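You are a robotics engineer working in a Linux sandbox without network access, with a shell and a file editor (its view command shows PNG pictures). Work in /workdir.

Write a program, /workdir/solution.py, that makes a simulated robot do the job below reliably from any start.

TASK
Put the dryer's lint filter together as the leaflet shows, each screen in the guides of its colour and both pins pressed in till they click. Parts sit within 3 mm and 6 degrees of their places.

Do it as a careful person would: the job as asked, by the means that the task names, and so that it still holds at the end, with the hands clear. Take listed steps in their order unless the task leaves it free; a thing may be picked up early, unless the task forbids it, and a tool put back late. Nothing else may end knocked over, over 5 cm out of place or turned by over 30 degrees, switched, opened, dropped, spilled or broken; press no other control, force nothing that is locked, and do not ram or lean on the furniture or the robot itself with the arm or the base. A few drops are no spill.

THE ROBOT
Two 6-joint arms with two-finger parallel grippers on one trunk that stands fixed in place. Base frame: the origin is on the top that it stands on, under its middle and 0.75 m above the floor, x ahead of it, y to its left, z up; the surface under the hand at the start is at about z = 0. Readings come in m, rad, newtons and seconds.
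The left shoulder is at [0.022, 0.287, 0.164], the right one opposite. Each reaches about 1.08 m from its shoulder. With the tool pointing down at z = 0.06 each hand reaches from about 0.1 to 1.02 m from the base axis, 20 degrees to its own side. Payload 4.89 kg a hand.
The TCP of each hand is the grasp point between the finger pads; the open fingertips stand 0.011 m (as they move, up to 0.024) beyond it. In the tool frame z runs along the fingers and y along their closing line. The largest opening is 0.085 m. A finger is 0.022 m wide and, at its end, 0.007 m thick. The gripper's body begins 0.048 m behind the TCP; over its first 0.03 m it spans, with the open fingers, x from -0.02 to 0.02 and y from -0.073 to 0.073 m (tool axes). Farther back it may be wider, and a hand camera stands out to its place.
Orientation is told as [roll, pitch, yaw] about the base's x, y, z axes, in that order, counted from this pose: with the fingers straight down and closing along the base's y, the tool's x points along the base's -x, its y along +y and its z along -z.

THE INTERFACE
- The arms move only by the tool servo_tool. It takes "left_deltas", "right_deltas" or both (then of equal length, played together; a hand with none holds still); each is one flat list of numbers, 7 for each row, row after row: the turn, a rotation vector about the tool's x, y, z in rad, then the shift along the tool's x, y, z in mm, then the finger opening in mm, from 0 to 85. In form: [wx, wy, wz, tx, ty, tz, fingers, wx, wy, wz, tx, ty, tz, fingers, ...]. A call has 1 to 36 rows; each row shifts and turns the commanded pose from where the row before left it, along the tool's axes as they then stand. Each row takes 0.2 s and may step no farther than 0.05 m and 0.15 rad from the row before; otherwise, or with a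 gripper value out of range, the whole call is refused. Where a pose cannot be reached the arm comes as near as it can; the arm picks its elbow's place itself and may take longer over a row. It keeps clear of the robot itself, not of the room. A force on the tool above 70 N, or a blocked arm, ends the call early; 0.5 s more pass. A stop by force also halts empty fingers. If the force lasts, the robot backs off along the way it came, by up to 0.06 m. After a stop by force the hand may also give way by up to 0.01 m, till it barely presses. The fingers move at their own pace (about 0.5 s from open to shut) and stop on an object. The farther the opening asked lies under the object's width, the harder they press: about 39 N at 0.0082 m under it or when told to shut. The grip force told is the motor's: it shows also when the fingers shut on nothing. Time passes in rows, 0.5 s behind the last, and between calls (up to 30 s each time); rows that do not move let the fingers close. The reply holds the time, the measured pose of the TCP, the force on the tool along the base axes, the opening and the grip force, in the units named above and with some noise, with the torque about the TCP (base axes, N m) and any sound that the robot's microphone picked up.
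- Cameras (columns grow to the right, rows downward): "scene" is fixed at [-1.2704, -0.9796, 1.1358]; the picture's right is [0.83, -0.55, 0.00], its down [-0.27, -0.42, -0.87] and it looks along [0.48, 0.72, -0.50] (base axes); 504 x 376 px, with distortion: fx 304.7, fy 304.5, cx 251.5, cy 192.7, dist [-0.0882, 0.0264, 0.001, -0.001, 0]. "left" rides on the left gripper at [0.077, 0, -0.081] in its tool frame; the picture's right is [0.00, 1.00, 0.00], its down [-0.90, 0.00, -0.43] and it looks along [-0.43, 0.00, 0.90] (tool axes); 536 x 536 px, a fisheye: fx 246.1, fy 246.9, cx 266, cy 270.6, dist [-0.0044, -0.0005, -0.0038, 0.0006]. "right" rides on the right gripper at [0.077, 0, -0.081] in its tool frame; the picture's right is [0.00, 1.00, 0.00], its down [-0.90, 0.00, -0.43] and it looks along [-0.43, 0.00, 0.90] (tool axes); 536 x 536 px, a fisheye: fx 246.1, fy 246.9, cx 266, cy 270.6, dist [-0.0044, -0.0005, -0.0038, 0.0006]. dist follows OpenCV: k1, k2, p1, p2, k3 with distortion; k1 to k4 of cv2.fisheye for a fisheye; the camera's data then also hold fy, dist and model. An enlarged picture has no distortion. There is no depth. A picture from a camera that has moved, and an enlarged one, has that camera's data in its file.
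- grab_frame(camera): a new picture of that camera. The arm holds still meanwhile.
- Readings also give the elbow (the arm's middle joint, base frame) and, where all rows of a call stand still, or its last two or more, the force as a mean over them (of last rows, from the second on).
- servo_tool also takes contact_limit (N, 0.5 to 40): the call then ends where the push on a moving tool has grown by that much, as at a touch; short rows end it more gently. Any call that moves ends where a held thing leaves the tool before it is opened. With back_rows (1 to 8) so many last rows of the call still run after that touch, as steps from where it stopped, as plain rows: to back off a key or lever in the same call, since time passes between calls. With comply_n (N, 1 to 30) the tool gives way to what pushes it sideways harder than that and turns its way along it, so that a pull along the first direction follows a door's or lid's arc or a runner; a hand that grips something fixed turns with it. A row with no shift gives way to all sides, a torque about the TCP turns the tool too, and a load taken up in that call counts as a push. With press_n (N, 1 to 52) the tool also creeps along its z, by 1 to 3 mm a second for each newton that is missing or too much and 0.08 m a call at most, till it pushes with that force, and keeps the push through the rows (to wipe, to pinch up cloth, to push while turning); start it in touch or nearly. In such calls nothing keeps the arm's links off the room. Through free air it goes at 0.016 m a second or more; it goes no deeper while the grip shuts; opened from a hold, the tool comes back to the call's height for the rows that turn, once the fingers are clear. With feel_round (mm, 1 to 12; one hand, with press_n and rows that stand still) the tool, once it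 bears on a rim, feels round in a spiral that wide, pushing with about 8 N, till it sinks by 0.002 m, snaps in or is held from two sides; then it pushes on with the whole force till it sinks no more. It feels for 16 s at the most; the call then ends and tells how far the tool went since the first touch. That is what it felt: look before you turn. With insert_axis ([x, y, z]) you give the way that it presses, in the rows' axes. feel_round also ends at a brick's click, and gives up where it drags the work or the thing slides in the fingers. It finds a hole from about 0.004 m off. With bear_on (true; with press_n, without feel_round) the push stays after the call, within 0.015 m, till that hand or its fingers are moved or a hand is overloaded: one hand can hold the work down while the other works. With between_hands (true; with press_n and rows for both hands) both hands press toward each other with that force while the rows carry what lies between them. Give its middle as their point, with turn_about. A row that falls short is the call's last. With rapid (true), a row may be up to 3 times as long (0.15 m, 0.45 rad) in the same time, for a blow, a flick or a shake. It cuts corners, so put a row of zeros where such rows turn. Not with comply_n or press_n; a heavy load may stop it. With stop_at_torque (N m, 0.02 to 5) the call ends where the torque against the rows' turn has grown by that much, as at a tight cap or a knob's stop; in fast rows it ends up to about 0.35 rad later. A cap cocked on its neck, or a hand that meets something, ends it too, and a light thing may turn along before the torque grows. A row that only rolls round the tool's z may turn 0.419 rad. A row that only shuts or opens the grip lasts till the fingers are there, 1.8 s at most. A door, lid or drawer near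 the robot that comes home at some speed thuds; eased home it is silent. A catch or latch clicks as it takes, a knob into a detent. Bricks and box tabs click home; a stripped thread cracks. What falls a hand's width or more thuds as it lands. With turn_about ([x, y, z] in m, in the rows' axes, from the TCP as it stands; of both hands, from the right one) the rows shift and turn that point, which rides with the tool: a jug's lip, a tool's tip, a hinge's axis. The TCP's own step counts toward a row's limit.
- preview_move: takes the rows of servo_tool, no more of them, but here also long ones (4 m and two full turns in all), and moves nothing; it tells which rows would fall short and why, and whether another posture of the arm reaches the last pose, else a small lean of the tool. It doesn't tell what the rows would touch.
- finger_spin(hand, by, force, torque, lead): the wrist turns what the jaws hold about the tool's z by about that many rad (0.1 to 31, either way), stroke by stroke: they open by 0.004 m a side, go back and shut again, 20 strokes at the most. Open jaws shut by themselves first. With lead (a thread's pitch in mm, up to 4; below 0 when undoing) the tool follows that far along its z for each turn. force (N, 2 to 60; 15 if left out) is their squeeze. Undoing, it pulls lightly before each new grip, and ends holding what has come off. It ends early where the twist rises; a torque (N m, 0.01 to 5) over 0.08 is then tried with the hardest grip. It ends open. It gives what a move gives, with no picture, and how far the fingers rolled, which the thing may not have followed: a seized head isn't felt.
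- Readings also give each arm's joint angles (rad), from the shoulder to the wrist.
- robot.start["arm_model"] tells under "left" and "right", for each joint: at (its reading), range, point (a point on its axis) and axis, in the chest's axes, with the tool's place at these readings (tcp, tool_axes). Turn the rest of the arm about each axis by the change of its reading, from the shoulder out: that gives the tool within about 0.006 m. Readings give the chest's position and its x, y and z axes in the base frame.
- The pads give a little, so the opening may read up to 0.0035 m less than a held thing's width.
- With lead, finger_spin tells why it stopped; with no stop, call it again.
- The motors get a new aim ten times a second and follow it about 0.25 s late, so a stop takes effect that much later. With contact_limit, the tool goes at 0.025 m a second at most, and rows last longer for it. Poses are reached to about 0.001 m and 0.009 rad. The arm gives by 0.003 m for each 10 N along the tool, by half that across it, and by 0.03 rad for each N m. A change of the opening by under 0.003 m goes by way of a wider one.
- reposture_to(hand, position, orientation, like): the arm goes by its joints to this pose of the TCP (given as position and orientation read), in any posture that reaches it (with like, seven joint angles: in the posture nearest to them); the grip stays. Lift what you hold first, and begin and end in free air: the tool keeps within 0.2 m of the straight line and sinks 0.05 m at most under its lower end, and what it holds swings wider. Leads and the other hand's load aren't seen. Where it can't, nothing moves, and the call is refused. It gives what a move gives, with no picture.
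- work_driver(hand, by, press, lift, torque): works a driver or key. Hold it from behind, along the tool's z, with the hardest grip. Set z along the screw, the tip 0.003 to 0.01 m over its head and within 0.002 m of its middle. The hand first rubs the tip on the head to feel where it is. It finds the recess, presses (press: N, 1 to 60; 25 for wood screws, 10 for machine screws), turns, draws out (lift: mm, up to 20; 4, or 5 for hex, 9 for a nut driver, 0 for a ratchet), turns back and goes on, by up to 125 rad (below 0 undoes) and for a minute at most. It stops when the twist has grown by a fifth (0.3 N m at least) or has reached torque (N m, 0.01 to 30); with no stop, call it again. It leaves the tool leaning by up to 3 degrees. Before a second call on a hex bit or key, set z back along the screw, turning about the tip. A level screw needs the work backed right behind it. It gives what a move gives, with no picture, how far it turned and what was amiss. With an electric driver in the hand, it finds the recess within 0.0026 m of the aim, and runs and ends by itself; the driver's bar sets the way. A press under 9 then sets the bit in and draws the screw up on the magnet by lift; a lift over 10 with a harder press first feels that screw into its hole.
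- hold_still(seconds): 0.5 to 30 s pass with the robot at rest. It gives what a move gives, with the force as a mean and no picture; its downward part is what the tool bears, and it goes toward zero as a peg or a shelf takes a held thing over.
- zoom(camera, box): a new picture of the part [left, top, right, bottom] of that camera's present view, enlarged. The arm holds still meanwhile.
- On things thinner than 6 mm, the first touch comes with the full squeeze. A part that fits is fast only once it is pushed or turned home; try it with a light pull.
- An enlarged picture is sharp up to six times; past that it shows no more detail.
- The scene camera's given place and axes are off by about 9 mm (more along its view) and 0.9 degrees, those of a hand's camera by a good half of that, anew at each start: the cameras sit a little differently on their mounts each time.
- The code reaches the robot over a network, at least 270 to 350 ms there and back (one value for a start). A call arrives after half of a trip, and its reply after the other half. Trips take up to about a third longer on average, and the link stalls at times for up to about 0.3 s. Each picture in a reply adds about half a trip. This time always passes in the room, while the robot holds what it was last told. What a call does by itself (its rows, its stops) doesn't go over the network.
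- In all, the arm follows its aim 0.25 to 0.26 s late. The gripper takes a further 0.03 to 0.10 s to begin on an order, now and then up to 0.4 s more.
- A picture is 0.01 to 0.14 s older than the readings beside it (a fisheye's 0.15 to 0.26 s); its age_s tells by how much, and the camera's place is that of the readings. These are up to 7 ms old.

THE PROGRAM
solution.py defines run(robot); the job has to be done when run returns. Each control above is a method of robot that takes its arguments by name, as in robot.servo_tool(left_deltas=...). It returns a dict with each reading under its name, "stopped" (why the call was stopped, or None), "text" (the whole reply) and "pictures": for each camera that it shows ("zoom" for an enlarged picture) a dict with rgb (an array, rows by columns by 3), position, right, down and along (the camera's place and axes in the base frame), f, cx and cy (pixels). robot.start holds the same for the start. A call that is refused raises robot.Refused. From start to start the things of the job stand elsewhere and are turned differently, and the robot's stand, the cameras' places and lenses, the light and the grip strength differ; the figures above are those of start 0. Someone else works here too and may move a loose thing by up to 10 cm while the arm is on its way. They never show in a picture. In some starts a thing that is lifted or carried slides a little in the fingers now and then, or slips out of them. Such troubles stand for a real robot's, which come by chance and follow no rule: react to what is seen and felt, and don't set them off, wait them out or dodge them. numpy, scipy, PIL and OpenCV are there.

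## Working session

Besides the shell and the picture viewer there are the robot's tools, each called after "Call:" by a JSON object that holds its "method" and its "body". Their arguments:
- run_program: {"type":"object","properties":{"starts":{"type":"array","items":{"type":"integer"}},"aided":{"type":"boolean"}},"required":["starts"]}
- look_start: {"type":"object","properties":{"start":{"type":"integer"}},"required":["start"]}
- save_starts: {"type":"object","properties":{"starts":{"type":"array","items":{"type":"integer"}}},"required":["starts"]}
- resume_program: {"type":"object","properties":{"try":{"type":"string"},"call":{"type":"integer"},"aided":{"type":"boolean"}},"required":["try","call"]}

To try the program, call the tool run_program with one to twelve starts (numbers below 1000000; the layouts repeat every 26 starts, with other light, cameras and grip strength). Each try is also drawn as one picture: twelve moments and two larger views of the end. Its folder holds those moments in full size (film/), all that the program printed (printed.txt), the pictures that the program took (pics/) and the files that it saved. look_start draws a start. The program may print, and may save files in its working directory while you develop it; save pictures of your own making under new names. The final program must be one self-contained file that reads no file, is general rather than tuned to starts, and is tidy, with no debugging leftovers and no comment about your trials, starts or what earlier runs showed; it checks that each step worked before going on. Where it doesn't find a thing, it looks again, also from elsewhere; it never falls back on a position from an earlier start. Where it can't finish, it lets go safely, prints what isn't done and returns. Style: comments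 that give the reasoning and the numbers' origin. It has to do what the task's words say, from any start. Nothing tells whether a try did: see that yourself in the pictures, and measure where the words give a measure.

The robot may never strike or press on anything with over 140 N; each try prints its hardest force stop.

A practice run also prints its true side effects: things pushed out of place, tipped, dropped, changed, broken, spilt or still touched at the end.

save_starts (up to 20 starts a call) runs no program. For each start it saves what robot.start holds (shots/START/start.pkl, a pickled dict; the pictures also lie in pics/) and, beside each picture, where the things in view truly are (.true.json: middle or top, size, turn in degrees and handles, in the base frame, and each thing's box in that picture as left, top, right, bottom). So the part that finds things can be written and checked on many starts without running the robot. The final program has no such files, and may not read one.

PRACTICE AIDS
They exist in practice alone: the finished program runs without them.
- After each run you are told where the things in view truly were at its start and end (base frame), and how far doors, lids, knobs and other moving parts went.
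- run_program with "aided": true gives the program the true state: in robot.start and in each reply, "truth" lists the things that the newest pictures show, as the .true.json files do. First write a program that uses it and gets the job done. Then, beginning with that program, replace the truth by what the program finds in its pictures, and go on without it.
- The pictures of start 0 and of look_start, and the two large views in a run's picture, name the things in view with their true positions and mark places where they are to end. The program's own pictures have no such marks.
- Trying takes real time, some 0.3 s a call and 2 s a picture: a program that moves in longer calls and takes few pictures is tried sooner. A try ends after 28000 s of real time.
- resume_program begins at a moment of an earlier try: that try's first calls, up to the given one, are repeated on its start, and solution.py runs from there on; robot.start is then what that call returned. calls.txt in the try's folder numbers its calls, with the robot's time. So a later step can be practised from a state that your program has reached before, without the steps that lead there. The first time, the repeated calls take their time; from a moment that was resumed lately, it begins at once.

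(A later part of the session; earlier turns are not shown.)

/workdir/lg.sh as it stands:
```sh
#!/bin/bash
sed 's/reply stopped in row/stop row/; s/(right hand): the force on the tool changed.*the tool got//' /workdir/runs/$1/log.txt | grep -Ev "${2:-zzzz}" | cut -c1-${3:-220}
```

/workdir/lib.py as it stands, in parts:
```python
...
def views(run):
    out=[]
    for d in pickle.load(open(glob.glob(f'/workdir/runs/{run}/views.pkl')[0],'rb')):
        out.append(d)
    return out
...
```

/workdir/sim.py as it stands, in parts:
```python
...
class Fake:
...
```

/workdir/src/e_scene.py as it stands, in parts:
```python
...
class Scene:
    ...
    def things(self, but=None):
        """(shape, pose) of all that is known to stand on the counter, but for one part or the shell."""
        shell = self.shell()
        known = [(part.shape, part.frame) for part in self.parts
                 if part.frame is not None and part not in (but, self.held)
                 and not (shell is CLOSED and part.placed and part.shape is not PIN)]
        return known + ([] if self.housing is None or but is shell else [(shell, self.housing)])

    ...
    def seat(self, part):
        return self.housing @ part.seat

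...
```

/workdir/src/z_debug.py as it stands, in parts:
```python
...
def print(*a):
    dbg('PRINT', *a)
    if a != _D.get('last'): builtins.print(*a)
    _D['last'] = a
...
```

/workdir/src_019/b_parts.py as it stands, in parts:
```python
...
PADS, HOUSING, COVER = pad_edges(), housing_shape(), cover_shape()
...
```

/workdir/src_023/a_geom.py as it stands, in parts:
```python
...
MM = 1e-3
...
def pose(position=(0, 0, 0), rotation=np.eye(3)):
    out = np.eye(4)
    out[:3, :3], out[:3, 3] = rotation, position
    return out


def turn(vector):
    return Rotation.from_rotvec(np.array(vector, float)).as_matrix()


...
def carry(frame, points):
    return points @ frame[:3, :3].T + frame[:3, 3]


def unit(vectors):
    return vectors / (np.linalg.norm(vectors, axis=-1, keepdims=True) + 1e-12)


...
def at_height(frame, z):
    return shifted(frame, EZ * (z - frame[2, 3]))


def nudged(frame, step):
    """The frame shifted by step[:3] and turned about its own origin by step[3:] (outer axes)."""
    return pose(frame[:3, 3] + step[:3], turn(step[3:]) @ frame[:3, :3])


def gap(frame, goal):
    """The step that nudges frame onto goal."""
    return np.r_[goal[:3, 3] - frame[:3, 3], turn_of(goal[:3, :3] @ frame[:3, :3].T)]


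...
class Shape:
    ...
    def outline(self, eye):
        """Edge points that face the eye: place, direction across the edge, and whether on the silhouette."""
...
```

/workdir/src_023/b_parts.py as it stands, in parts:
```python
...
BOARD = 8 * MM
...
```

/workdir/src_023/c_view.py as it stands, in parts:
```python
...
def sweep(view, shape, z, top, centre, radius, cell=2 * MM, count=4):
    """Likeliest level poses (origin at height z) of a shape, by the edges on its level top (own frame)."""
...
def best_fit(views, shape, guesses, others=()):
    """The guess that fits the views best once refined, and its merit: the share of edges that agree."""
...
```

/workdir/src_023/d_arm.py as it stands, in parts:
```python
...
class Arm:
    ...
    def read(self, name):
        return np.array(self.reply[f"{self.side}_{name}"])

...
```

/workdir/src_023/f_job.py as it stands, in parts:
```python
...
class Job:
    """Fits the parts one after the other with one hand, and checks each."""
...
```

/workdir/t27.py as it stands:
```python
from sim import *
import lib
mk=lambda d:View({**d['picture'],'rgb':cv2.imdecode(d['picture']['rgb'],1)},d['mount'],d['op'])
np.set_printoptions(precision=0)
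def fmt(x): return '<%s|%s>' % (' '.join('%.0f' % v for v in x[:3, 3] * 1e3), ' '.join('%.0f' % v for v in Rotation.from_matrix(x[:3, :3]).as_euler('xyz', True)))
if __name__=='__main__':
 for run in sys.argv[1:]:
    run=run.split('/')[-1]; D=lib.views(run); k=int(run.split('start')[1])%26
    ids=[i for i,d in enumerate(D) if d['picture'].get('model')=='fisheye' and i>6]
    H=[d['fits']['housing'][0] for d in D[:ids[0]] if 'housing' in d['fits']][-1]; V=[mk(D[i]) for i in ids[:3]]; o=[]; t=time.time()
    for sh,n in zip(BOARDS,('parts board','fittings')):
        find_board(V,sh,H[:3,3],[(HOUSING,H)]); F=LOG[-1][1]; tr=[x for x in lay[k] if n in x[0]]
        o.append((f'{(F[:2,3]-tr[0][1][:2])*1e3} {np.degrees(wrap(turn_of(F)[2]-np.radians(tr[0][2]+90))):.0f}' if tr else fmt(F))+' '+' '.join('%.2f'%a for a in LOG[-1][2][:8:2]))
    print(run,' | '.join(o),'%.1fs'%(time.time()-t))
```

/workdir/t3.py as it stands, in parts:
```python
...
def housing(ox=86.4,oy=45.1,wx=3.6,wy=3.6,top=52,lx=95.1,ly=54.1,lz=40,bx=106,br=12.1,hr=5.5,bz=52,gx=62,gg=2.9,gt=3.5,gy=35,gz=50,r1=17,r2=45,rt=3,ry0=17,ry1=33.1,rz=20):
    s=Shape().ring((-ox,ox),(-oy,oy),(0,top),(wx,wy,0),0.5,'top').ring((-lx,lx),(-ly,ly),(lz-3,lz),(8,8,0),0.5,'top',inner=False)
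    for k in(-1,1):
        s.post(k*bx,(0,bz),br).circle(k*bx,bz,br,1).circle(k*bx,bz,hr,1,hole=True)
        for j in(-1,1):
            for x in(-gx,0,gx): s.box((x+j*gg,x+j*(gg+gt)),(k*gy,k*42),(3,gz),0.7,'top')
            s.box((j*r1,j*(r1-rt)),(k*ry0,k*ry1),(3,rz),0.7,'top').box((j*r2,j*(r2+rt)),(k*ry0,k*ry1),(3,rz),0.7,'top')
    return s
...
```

View /workdir/v/a.png

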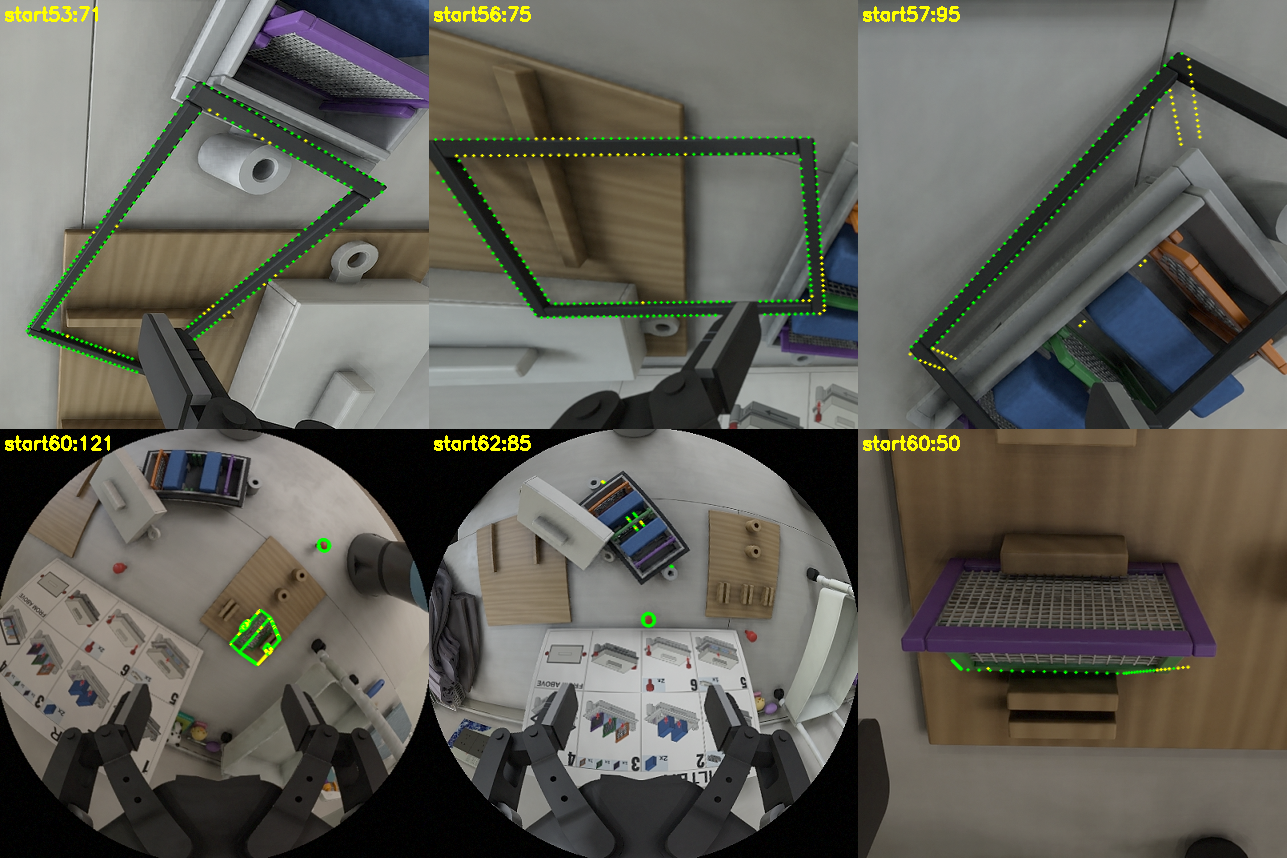

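```bash
cd /workdir && ./lg.sh 024_start66 'preview|board|follow' 170 | awk '$1>470 && $1<680' | head -40; cat t28.py t25.py; ./lg.sh 024_start54 'preview|board|follow|survey' 150 | awk '$2 ~ /^v(49|5[0-9]|6[0-8])$/' | head -40
```

```text
472.9 v48 c379 gripped 0.004 [-0.26 -0.56 -0.42 -0.00 -0.00 -3.01]
478.2 v48 c383 DROP green screen 2 0.0352 <250.0 196.0 156.9|180.0 0.0 180.0> 0
478.2 v48 c383 PRINT the hand didn't arrive (test drop); looking again
493.6 v51 c394 survey green screen ((<324.9 290.6 21.1|-82.2 76.3 11.5> 0.66) (<324.3 289.9 22.0|-97.8 70.5 -5.8> 0.657))
493.6 v51 c394 survey purple screen ((<362.0 248.5 42.5|0.2 -5.4 89.6> 0.697))
493.6 v51 c394 survey seal frame ((<249.0 -270.2 21.4|0.9 -0.1 87.8> 0.721))
493.6 v51 c394 survey cover ((<378.9 -275.2 5.6|-1.1 -0.0 88.1> 0.918))
493.6 v51 c394 survey pin ((<404.1 342.6 21.4|1.7 -7.0 80.7> 0.928) (<400.8 336.3 34.7|-130.0 24.9 -54.5> 0.798))
493.6 v51 c394 survey pin ((<246.2 286.5 28.8|-7.0 -2.1 140.3> 0.919) (<411.1 356.3 15.1|25.5 49.6 -75.1> 0.894))
493.6 v51 c396 plan 21.6 (0.078 <320.0 309.5 36.8|165.3 22.4 87.8> None)
525.5 v53 c402 inspect green screen <326.4 289.9 21.7|-90.3 -73.8 -178.5> 0.666 0.715
525.5 v53 c404 plan 25.2 (0.078 <321.7 309.5 36.5|162.2 23.8 83.8> None)
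535.1 v53 c408   stop row 4  <315.7 309.8 56.6|162.1 24.0 83.8> [0.10 0.00 -0.50] [-0.01 0.00 -0.01]
536.3 v53 c409 PRINT something is in the way at the green screen; looking again
538.0 v53 c412 plan 29.1 (0.078 <321.7 309.5 36.5|162.2 23.8 83.8> None)
544.0 v55 c418 inspect green screen <326.4 289.8 21.8|-89.6 -73.6 -179.2> 0.673 0.708
544.0 v55 c420 plan 29.2 (0.078 <321.6 309.5 36.6|162.0 24.0 83.6> None)
556.5 v55 c425   stop row 10  <322.4 309.0 35.0|162.2 24.3 84.1> [0.10 -0.10 -0.80] [-0.01 0.03 0.01]
560.2 v55 c427 gripped 0.0782 [-0.44 0.52 1.58 -4.48 3.15 -0.04]
572.7 v56 c433 hold [0.57 0.06 0.76 3.77 5.43 -1.38] (0.71 0.71 0.492 0.71) 0.0778 
576.6 v58 c436 hold [0.67 0.03 0.79 3.98 3.83 -0.27] (0.705 0.689 0.705 0.721) 0.0772 
588.7 v59 c442   stop row 12  <265.6 35.3 77.0|-179.9 -64.5 -44.4> [0.20 0.00 1.10] [0.04 -0.01 0.00]
588.7 v59 c442 lowered 19 0.01 [0.00 0.00] [0.24 0.17 -8.97 -2.50 1.88 4.66]
600.4 v61 c450 seated green screen [-0.98 -0.57 -30 -79 -88 -3.58] 0.663 (0.548 0.534 0.42 0.364 0.264 0.663 0.424 0.453)
610.1 v61 c454   stop row 10  <278.4 24.2 92.7|-179.8 0.0 -134.3> [-0.30 -0.90 1.90] [0.02 -0.01 0.01]
613.0 v61 c455 pressed -1.08 [-1.40 -0.70 5.00]
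616.3 v61 c468 plan 1.08 (0.004 <362.1 244.8 81.0|174.6 -0.2 179.6> None)
627.3 v63 c474 inspect purple screen <363.9 250.1 40.1|-0.0 -6.8 90.2> 0.715 0.877
627.3 v63 c485 plan 0.994 (0.004 <363.9 245.5 78.4|173.2 0.0 -179.8> None)
643.8 v63 c491 gripped 0.0039 [-0.25 0.28 0.17 -1.07 -4.50 -1.10]
649.6 v63 c495 DROP purple screen 4 0.117 <242.1 128.0 158.8|176.7 1.2 -157.0> 0.0001
649.6 v63 c495 PRINT the hand didn't arrive (test drop); looking again
666.0 v66 c506 survey purple screen ((<295.9 171.2 8.2|-14.9 88.2 59.5> 0.934))
666.0 v66 c506 survey seal frame ((<249.2 -271.8 22.0|0.4 0.2 87.9> 0.749))
666.0 v66 c506 survey cover ((<378.8 -276.6 6.7|-0.7 0.3 88.2> 0.981))
666.0 v66 c506 survey pin ((<404.8 344.3 19.0|-1.8 -1.5 118.8> 0.967) (<245.4 289.8 27.4|6.6 -16.4 66.7> 0.906))
666.0 v66 c506 survey pin ((<245.4 289.8 27.4|6.6 -16.4 66.7> 0.906))
666.0 v66 c510 plan 11 (0.078 <290.1 150.3 24.1|180.0 -35.0 74.4> None)
from t27 import *
for run,first,n in (('021_start28',108,5),('021_start28',111,5),('021_start44',92,5),('021_start44',97,5),('021_start58',114,6),('021_start58',119,6),('021_start58',122,6),('021_start39',104,6),('021_start39',109,6),('021_start44',119,6)):
    D=lib.views(run); sc=Job(Fake()).scene
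    sc.housing=[d['fits']['housing'][0] for d in D[:first] if 'housing' in d['fits']][-1]; V=[mk(D[i]) for i in range(first,first+3)]; assert all(v.fisheye for v in V)
    for q in sc.parts[:n]: q.frame,q.placed=sc.seat(q),True
    p=sc.parts[n]; t=time.time(); sc.find(p,V)
    print(run,first,' '.join(fmt(f)+'%.2f'%a for f,a in LOG[-1][2]),'%.0fs'%(time.time()-t))
# random fallen parts: is there a plan, what does it cost, how near does the hand come to the trolley
from sim import *
import collections
def scene_for(k):
    job=Job(Fake()); sc=job.scene; L=lay[k]
    get=lambda n:[x for x in L if n in x[0]]
    F=lambda x:pose(x[1],turn(EZ*np.radians(x[2]))@turn(EY*np.radians(90 if x[3]>45 else 0)))
    sc.housing=at_height(F(get('housing')[0]),0); lf=get('leaflet')[0]
    sc.leaflet=pose([*lf[1][:2],0],turn(EZ*np.radians(lf[2]+90)))@pose([-.0965,0,0],LEAFLET_LEAN)
    t=(get('cream trolley') or [(0,[.488,lf[1][1]+.507],-90)])[0]
    tro=(Shape().box((-188,188),(-118,118),(0,724),edges=None),pose([*t[1][:2],0],turn(EZ*np.radians(t[2]+90))))
    used=[]
    for p in sc.parts:
        c=[x for x in get(p.name.split()[0]) if not any(x is u for u in used)]
        if c: used.append(c[0]); p.frame=F(c[0]) if p.shape is not COVER else at_height(F(c[0]),BOARD)
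    sc.mark_free(); job.arm.tool=sc.stations(0)[2]
    sc.spots=[np.r_[p.frame[:2,3],BOARD*(p.shape is COVER)] for p in sc.parts if p.shape in (FOAM,COVER,PIN) and p.frame is not None]
    return job,sc,tro
if __name__=='__main__':
  rnd=np.random.default_rng(int(sys.argv[2]) if len(sys.argv)>2 else 0); kind=sys.argv[1]; out=[]
  for k in range(26):
    job,sc,tro=scene_for(k)
    n={'pin':7+k%2,'head':7+k%2,'foam':k%2,'screen':2+k%3}[kind]; p=sc.parts[n]
    for q in sc.parts[:n]: q.frame,q.placed=sc.seat(q),True
    if p.frame is None: continue
    a=p.frame[:3,3].copy()
    while True:
        c=a+rnd.uniform(0,.8)*(sc.seat(p)[:3,3]-a)+rnd.normal(0,.04,3); c[2]=.02 if kind=='head' else p.shape.extent[0]
        F=pose(c,turn(EZ*rnd.uniform(0,6.3))@turn(EY*-np.pi*(1 if kind=='head' else .5)))
        if sc.clearance(carry(F,p.shape.edges[:,:3]),p)>0 and np.any(np.abs(carry(inv(sc.housing),c))[:2]>[.084,.044]) and c[0]<.46: break
    p.frame=F; t0=time.time(); way=job.plan(p,F); dt=time.time()-t0; cost=LOG[-1][1]; d=9
    if way:
        tools=[way[1]]; g=way[0]
        if way[2] is not None:
            tools.append(way[2]@g.tool); p.frame=way[2]; w2=job.plan(p,p.frame); g=w2[0]; tools.append(w2[1])
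            if w2[2] is not None: print('twice!',cost,LOG[-1][1])
        c2,ch=job.placing(p,inv(g.tool),g.loose)
        if ch: tools.append(sc.seat(p)@ch[0]@p.over(ch[1])@g.tool)
        for T in tools: d=min(d,tro[0].distance(carry(inv(tro[1]),np.vstack([carry(T,BULK),(job.arm.solve(T)[1][:,None]+JOINT).reshape(-1,3)]))).min())
    out.append(f"{k}:{cost:.0f}{'S' if way and way[2] is not None else ''}"+(f'(trolley {d*1e3:.0f})' if d<.02 else '')+(f'[{c[0]:.2f},{c[1]:.2f} cl {sc.clearance(carry(F,p.shape.edges[:,:3]),p)*1e3:.0f}]' if not way else '')+(f'/{dt:.0f}s' if dt>5 else ''))
  print(kind,' '.join(out))
553.6 v49 c615 inspect green screen <253.3 114.1 2.6|137.3 -89.2 -32.7> 0.702 0.692
553.6 v49 c670 plan 9.22 (0.078 <247.4 136.9 18.6|180.0 -45.0 -75.4> None)
585.3 v51 c676 inspect green screen <253.3 114.1 3.1|-126.3 -88.9 -128.9> 0.716 0.717
585.3 v51 c722 plan 8.8 (0.078 <247.8 135.2 19.1|-180.0 -35.0 -75.3> None)
614.2 v51 c727   stop row 12  <248.7 136.1 15.3|179.9 -35.0 -75.1> [0.30 -0.30 0.80] [0.01 -0.02 -0.01]
618.0 v51 c729 gripped 0.0781 [0.82 1.03 -1.38 -0.55 1.55 2.98]
620.4 v51 c730   stop row 4 (right hand): the held thing left the tool; the commanded pose is now the measured one <248.8 134.9 47.5|179.9 -34.9 -75.0
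627.2 v51 c736 PRINT the green screen slipped out of the fingers; looking again
647.6 v54 c797 plan 9.17 (0.078 <247.1 136.3 17.8|180.0 -35.0 -75.2> None)
690.6 v56 c803 inspect green screen <253.8 116.9 1.9|-102.7 -89.3 -152.5> 0.718 0.683
690.6 v56 c849 plan 8.88 (0.078 <248.2 137.9 17.9|-180.0 -35.0 -75.2> None)
718.9 v56 c854   stop row 10  <247.4 138.3 15.3|180.0 -35.1 -75.2> [-0.10 -0.40 0.60] [0.00 -0.01 0.01]
722.5 v56 c856 gripped 0.0785 [-0.50 0.58 -0.08 -2.06 -0.54 0.21]
731.4 v57 c864 hold [0.56 0.39 -0.19 -0.05 26 -0.44] (0.612 0.443 0.612 0.617) 0.0785 
735.2 v59 c867 hold [3.67 -0.04 -2.03 0.60 -16 -1.11] (0.589 0.674 0.505 0.6) 0.0785 
743.8 v60 c872   stop row 6  <237.9 -21.4 106.2|179.8 53.9 -13.1> [0.70 0.00 0.30] [0.04 -0.02 0.00]
743.8 v60 c872 lowered 43.7 0.008 [0.00 0.00] [-0.67 0.36 -36 0.83 0.38 -5.33]
747.5 v61 c879 hold [-2.81 0.50 1.75 -0.33 20 -0.57] (0.628 0.293 0.612 0.634) 0.0785 
751.3 v63 c882 hold [2.67 -0.46 -1.77 2.15 -18 -2.45] (0.692 0.663 0.558 0.681) 0.0785 
759.4 v64 c887   stop row 4  <237.1 -21.0 106.1|179.7 54.0 -13.5> [0.40 0.80 0.20] [0.04 -0.04 0.00]
759.4 v64 c887 lowered 43.8 0.006 [0.00 0.00] [0.25 -0.01 -38 -0.59 1.98 -1.64]
767.1 v64 c891   stop row 5  <237.8 -21.4 106.1|179.7 54.0 -13.5> [0.80 0.00 0.00] [0.02 0.00 0.01]
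767.1 v64 c891 lowered 43.8 0.006 [0.90 0.00] [0.42 0.17 -38 -1.40 1.14 -0.83]
774.4 v64 c895   stop row 5  <236.9 -20.6 106.0|179.8 54.0 -13.5> [0.20 -0.20 0.30] [0.03 0.00 0.02]
774.4 v64 c895 lowered 43.7 0.006 [-0.90 0.00] [-0.42 -0.19 -38 -2.31 2.39 0.79]
782.1 v64 c899   stop row 6  <236.9 -21.6 106.0|179.8 54.0 -13.5> [0.20 0.20 0.10] [0.03 0.01 0.02]
782.1 v64 c899 lowered 43.7 0.006 [0.00 0.90] [0.23 -0.28 -38 -2.31 2.39 0.79]
789.7 v64 c903   stop row 6  <238.0 -20.9 105.9|179.8 54.1 -13.5> [0.50 0.80 0.90] [0.00 -0.01 0.00]
789.7 v64 c903 lowered 43.6 0.006 [0.00 -0.90] [-0.43 0.76 -38 -2.77 0.45 0.79]
793.4 v65 c910 hold [-2.72 0.45 1.79 -1.69 21 1.50] (0.605 0.302 0.621 0.634) 0.0785 
797.5 v67 c913 hold [2.65 -0.45 -1.77 1.43 -20 -1.87] (0.703 0.674 0.533 0.692) 0.0785 
805.9 v68 c918   stop row 4  <238.3 -19.4 105.8|179.5 54.4 -15.1> [0.20 0.20 0.30] [0.00 -0.02 0.02]
805.9 v68 c918 lowered 43.6 0.006 [0.00 0.00] [0.26 0.30 -38 -0.40 -3.62 1.72]
813.3 v68 c922   stop row 5  <239.2 -19.8 106.3|179.0 54.0 -15.0> [0.10 -0.30 0.90] [0.03 -0.04 0.01]
813.3 v68 c922 lowered 44.1 0.006 [0.90 0.00] [0.23 0.48 -38 6.26 0.81 -7.57]
820.4 v68 c926   stop row 5  <238.0 -19.4 106.0|179.4 54.3 -14.9> [0.50 0.70 1.90] [0.03 0.02 -0.05]
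820.4 v68 c926 lowered 43.8 0.006 [-0.90 0.00] [-0.31 0.52 -38 0.43 -2.80 -2.09]
827.7 v68 c930   stop row 5  <239.2 -20.4 106.0|179.5 54.1 -15.2> [0.40 0.50 -0.10] [0.01 -0.03 -0.01]
827.7 v68 c930 lowered 43.8 0.006 [0.00 0.90] [-0.86 0.43 -38 0.33 1.36 4.53]
835.2 v68 c934   stop row 5  <238.3 -18.1 106.2|179.5 54.1 -15.1> [-0.50 -0.50 0.50] [0.03 0.02 -0.03]
```

```bash
cd /workdir && cat t27.py | head -20; head -30 sim.py; cat > t29.py <<'EOF'
from t27 import *
CASES=[('024_start60',121),('024_start60',124),('024_start60',127),('024_start62',84),('024_start62',87),('024_start62',90),('024_start56',98),('024_start56',101),('024_start56',104),('021_start58',114),('021_start58',119),('021_start58',122),('021_start39',104),('021_start39',109),('021_start44',119)]
def setup(run,first,n=6):
    D=lib.views(run); sc=Job(Fake()).scene
    sc.housing=[d['fits']['housing'][0] for d in D[:first] if 'housing' in d['fits']][-1]; V=[mk(D[i]) for i in range(first,first+3)]; assert all(v.fisheye for v in V),(run,first)
    for q in sc.parts[:n]: q.frame,q.placed=sc.seat(q),True
    return sc,V,sc.parts[n]
if __name__=='__main__':
  for run,first in CASES[:9]:
    sc,V,p=setup(run,first); print(run,first)
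    for z in (BOARD,0.045):
        print('  ',z,' | '.join(' '.join('%.0f,%.0f'%tuple(f[:2,3]*1e3) for f in sweep(v,COVER,z,.029,sc.housing[:3,3],.5)) for v in V))
EOF
python3 t29.py; grep -h 'survey cover ((' runs/024_start{62,56}/log.txt | tail -8 | cut -c1-120
```

```text
from sim import *
import lib
mk=lambda d:View({**d['picture'],'rgb':cv2.imdecode(d['picture']['rgb'],1)},d['mount'],d['op'])
np.set_printoptions(precision=0)
def fmt(x): return '<%s|%s>' % (' '.join('%.0f' % v for v in x[:3, 3] * 1e3), ' '.join('%.0f' % v for v in Rotation.from_matrix(x[:3, :3]).as_euler('xyz', True)))
if __name__=='__main__':
 for run in sys.argv[1:]:
    run=run.split('/')[-1]; D=lib.views(run); k=int(run.split('start')[1])%26
    ids=[i for i,d in enumerate(D) if d['picture'].get('model')=='fisheye' and i>6]
    H=[d['fits']['housing'][0] for d in D[:ids[0]] if 'housing' in d['fits']][-1]; V=[mk(D[i]) for i in ids[:3]]; o=[]; t=time.time()
    for sh,n in zip(BOARDS,('parts board','fittings')):
        find_board(V,sh,H[:3,3],[(HOUSING,H)]); F=LOG[-1][1]; tr=[x for x in lay[k] if n in x[0]]
        o.append((f'{(F[:2,3]-tr[0][1][:2])*1e3} {np.degrees(wrap(turn_of(F)[2]-np.radians(tr[0][2]+90))):.0f}' if tr else fmt(F))+' '+' '.join('%.2f'%a for a in LOG[-1][2][:8:2]))
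    print(run,' | '.join(o),'%.1fs'%(time.time()-t))
# planning-only dry run over all layouts with the true places
import sys,pickle,re,ast,time,json,glob
for f in ('a_geom','b_parts','c_view','d_arm','e_scene','f_job'): exec(open(f'/workdir/src/{f}.py').read())
np.set_printoptions(precision=2,suppress=True,linewidth=200)
LOG=[]
def dbg(*a): LOG.append(a)
def dbg_reply(a): pass
lay={}
for l in open('lay.txt'):
    if l.startswith('=='): k=int(l.split()[1]); lay[k]=[]
    else:
        m=re.match(r'\s+(.*?) (\[.*?\]) (\[.*?\]) (\S+) (\d*)',l)
        if m: lay[k].append((m[1],np.array(ast.literal_eval(m[2])),float(m[4]),float(m[5] or 0)))
class Fake:
    class Refused(Exception): pass
    start=pickle.load(open('runs/014_start10/path.pkl','rb'))[1]
    def preview_move(self,**k): return {'text':''}
def sim(k,jitter=0,seed=0):
    rnd=np.random.default_rng(seed); job=Job(Fake()); sc=job.scene; arm=job.arm; L=lay[k]
    get=lambda n:[x for x in L if n in x[0]]
    F=lambda x:pose(x[1],turn(EZ*np.radians(x[2]))@turn(EY*np.radians(90 if x[3]>45 else 0)))
    sc.housing=at_height(F(get('housing')[0]),0); lf=get('leaflet')[0]
    LF=pose([*lf[1][:2],0],turn(EZ*np.radians(lf[2]+90)))@pose([-.0965,0,0],LEAFLET_LEAN); sc.leaflet=LF
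    obs={'leaflet':(Shape().box((0,6),(-210,210),(0,305),edges=None),LF),'trunk':(Shape().post(0,(0,120),50).post(-55,(0,700),25),np.eye(4))}
    t=(get('cream trolley') or [(0,[.488,lf[1][1]+.507],-90)])[0]
    obs['trolley']=(Shape().box((-188,188),(-118,118),(0,724),edges=None),pose([*t[1][:2],0],turn(EZ*np.radians(t[2]+90))))
    used=[]
    for p in sc.parts:
        c=[x for x in get(p.name.split()[0]) if not any(x is u for u in used)]
        c.sort(key=lambda x:np.linalg.norm(x[1]-sc.housing[:3,3]))
024_start60 121
   0.008 173,18 159,46 255,274 535,188 | 185,18 169,56 241,-266 201,-8 | 179,30 267,-78 167,58 315,216
   0.045 195,24 183,50 303,228 263,270 | 183,18 169,46 279,214 239,-258 | 189,6 171,46 295,180 257,-204
024_start60 124
   0.008 181,34 269,-76 167,66 187,14 | 173,18 269,-76 161,46 319,220 | 175,18 199,-28 225,-346 79,-380
   0.045 187,-6 163,40 179,14 403,-448 | 197,12 307,204 177,52 311,250 | 183,34 165,70 237,-146 199,-4
024_start60 127
   0.008 177,16 271,-74 163,44 193,-20 | 175,24 269,-76 159,56 189,-8 | 181,8 165,42 489,138 197,-26
   0.045 191,14 177,46 299,250 297,204 | 301,174 191,2 171,46 303,224 | 185,32 283,242 173,56 503,178
024_start62 84
   0.008 258,5 248,-117 416,-475 88,383 | 258,1 270,221 322,-3 290,27 | 266,-9 48,-379 570,141 638,127
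   0.045 402,-449 88,327 256,-23 714,-87 | 264,-1 322,171 290,19 320,215 | 78,-323 762,101 292,217 250,23
024_start62 87
   0.008 262,3 248,-55 266,221 328,-5 | 260,7 256,-109 284,27 602,-439 | 266,-9 488,139 744,-345 298,15
   0.045 260,1 312,171 310,215 402,-425 | 262,-13 314,141 314,187 380,-35 | 254,15 300,205 278,35 504,177
024_start62 90
   0.008 264,-9 294,15 270,227 238,-27 | 268,-3 576,-55 292,17 234,-29 | 268,9 228,-17 254,-49 328,175
   0.045 262,9 372,493 286,29 382,15 | 256,9 294,179 520,453 232,-11 | 258,-9 312,145 290,15 374,-33
024_start56 98
   0.008 357,-213 271,-11 255,-207 253,-151 | 357,-213 247,-131 275,7 257,-213 | 355,-211 263,-7 359,-241 695,283
   0.045 353,-199 251,-217 301,189 301,233 | 355,-211 307,159 255,-221 253,-195 | 343,-177 247,21 289,225 239,-147
024_start56 101
   0.008 273,-7 257,253 297,285 365,251 | 231,-249 231,-201 355,-213 255,-159 | 357,-211 245,-127 255,-209 275,7
   0.045 285,15 307,213 309,255 307,113 | 281,197 283,241 233,-139 227,-45 | 351,-209 249,-189 353,-239 301,165
024_start56 104
   0.008 249,-129 359,-209 259,-217 357,-185 | 357,-213 271,-11 255,-207 249,-147 | 677,381 45,-381 241,-175 233,-57
   0.045 349,-219 247,-139 351,-259 89,331 | 359,-197 259,-215 257,-175 313,233 | 229,-133 281,235 67,-325 281,275
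380.7 v43 c238 survey cover ((<375.9 -252.5 9.4|0.1 0.8 90.6> 0.938))
509.9 v56 c343 survey cover ((<376.5 -252.7 6.8|-1.6 0.2 90.8> 0.847))
690.9 v73 c458 survey cover ((<375.4 -251.7 6.1|-0.7 -0.2 90.4> 0.855))
734.2 v78 c477 survey cover ((<377.0 -252.7 8.4|-0.7 0.5 90.7> 0.942))
770.5 v83 c496 survey cover ((<376.6 -252.8 6.6|-1.7 0.2 90.8> 0.856))
806.0 v88 c515 survey cover ((<375.7 -251.7 6.2|-0.8 -0.3 90.6> 0.832))
854.6 v93 c534 survey cover ((<376.0 -252.8 9.1|0.0 0.6 90.7> 0.93))
1271.6 v130 c670 survey cover ((<351.3 -211.3 23.8|21.0 -0.2 93.4> 0.837))
```

```bash
cd /workdir && cat > t30.py <<'EOF'
from t29 import *
from multiprocessing import Pool
def P(s):
    a,b=s.split('|'); return pose(np.array(a.split(),float)*MM,Rotation.from_euler('xyz',np.array(b.split(),float),True).as_matrix())
def trail(run,name):
    L=open(f'runs/{run}/log.txt').read().split('\n'); i=[k for k,l in enumerate(L) if f'DROP {name}' in l][0]
    tool=P(re.search('<(.*?)>',L[i])[1]); j=[k for k in range(i) if f'inspect {name}' in L[k]][-1]; F=P(re.search('<(.*?)>',L[j])[1])
    T=P(re.search('<(.*?)>',[l for l in L[j:i] if ' plan ' in l][-1])[1])
    return F,tool@inv(T)@F
def tumble2(views, shape, frame, solid, tries=1500,seed=0):
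    random = np.random.default_rng(seed)
    eye = carry(inv(frame), np.mean([view.eye for view in views], axis=0))
    points, across, _ = shape.outline(eye)
    some = random.permutation(len(points))[:48]
    points, directions = points[some], unit(np.cross(across, eye - points))[some]
    places, turns = frame[None, :3, 3], frame[None, :3, :3]
    for spread in np.geomspace(1, 0.04, 12):
        parents = random.integers(len(places), size=tries)
        places = places[parents] + random.normal(0, 0.03 * spread, (tries, 3))
        turns = turn(random.normal(0, 0.3 * spread, (tries, 3))) @ turns[parents]
        axes = turns.transpose(0, 2, 1)
        marks=places[:, None] + points @ axes
        support = sum(view.support(marks, directions @ axes, round(0.7 + 3 * spread)) for view in views)
        if solid is not None:
            loc=carry(inv(solid),marks); inside=np.all(np.abs(loc)<[.094,.054,.06],axis=-1)|(marks[...,2]<-.005)
            support=np.where(inside,-1,support)
        best = np.argsort(-support.sum(1))[:30]
        places, turns = places[best], turns[best]
    return pose(places[0], turns[0])
def one(c):
    run,first=c[:2]; n=c[2] if len(c)>2 else 6; sc,V,p=setup(run,first,n); a,b=trail(run,p.name); out=[]
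    for solid in (None,sc.housing):
        o=[]
        for s in (1,.6,.2):
            g=at_height(nudged(a,gap(a,b)*s),.03)
            f,m=best_fit(V,p.shape,[tumble2(V,p.shape,g,solid)],sc.things(p)); o.append((m,f))
        out.append(' '.join('%.2f'%m for m,_ in o)+' '+fmt(max(o,key=lambda x:x[0])[1]))
    return f'{run} {first} '+' || '.join(out)
SE=[('021_start28',108,5),('021_start28',111,5),('021_start44',92,5),('021_start44',97,5),('024_start57',91,5),('024_start57',96,5),('024_start57',101,5),('024_start57',106,5)]
if __name__=='__main__':
    with Pool(4) as q: print('\n'.join(q.map(one,CASES+SE)))
EOF
nproc; time python3 t30.py
```

```text
2
024_start60 121 0.49 0.21 0.25 <175 22 15|3 48 119> || 0.41 0.79 0.34 <264 -73 31|33 3 64>
024_start60 124 0.54 0.37 0.31 <184 17 25|-8 -1 116> || 0.28 0.80 0.19 <264 -74 30|33 3 64>
024_start60 127 0.38 0.43 0.36 <280 -2 -12|-87 -1 119> || 0.25 0.83 0.46 <264 -74 31|33 3 64>
024_start62 84 0.51 0.28 0.35 <244 -114 27|25 7 47> || 0.85 0.39 0.37 <243 -117 44|44 8 47>
024_start62 87 0.82 0.30 0.27 <242 -117 46|44 8 47> || 0.82 0.25 0.29 <242 -117 46|44 8 47>
024_start62 90 0.46 0.23 0.44 <237 -98 32|90 -8 46> || 0.81 0.82 0.42 <242 -117 46|45 7 47>
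024_start56 98 0.49 0.30 0.66 <356 -212 17|-3 1 94> || 0.55 0.27 0.68 <356 -212 18|-3 2 94>
024_start56 101 0.48 0.48 0.66 <353 -211 18|2 2 93> || 0.52 0.85 0.64 <351 -211 24|21 -0 93>
024_start56 104 0.48 0.50 0.66 <354 -214 19|2 1 94> || 0.46 0.46 0.66 <354 -214 19|2 1 94>
021_start58 114 0.49 0.33 0.49 <299 -5 29|41 -23 103> || 0.39 0.32 0.27 <301 19 33|35 -1 100>
021_start58 119 0.60 0.27 0.38 <290 20 20|-18 -11 91> || 0.40 0.35 0.37 <431 -35 51|82 1 87>
021_start58 122 0.44 0.36 0.31 <308 25 15|26 -13 104> || 0.43 0.43 0.28 <445 -24 51|90 -2 78>
021_start39 104 0.74 0.81 0.81 <301 -197 33|4 -7 89> || 0.25 0.81 0.81 <301 -197 33|4 -7 89>
021_start39 109 0.41 0.86 0.86 <302 -197 34|4 -7 89> || 0.86 0.86 0.86 <302 -197 34|4 -7 89>
021_start44 119 0.49 0.86 0.86 <343 -223 15|5 0 94> || 0.57 0.86 0.86 <343 -223 15|5 0 94>
021_start28 108 0.32 0.64 0.18 <231 -94 59|-22 -18 131> || 0.64 0.64 0.36 <230 -94 59|-22 -17 131>
021_start28 111 0.24 0.60 0.30 <231 -95 56|-22 -17 131> || 0.60 0.60 0.29 <231 -95 56|-22 -17 131>
021_start44 92 0.69 0.70 0.17 <248 -45 46|-5 26 -162> || 0.69 0.69 0.19 <248 -45 46|-5 26 -162>
021_start44 97 0.73 0.73 0.24 <248 -46 45|-4 26 -162> || 0.73 0.73 0.23 <248 -46 45|-4 26 -162>
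024_start57 91 0.74 0.74 0.29 <224 -39 48|38 -9 48> || 0.74 0.74 0.12 <224 -39 48|38 -9 48>
024_start57 96 0.20 0.42 0.29 <252 -88 -31|71 -10 49> || 0.72 0.72 0.27 <223 -39 48|37 -9 48>
024_start57 101 0.72 0.62 0.25 <224 -38 47|37 -9 48> || 0.72 0.72 0.25 <224 -39 47|37 -9 48>
024_start57 106 0.61 0.72 0.27 <224 -39 48|37 -9 48> || 0.72 0.72 0.08 <224 -39 48|37 -9 48>
real	1m41.236s
user	3m14.369s
sys	0m2.186s
```

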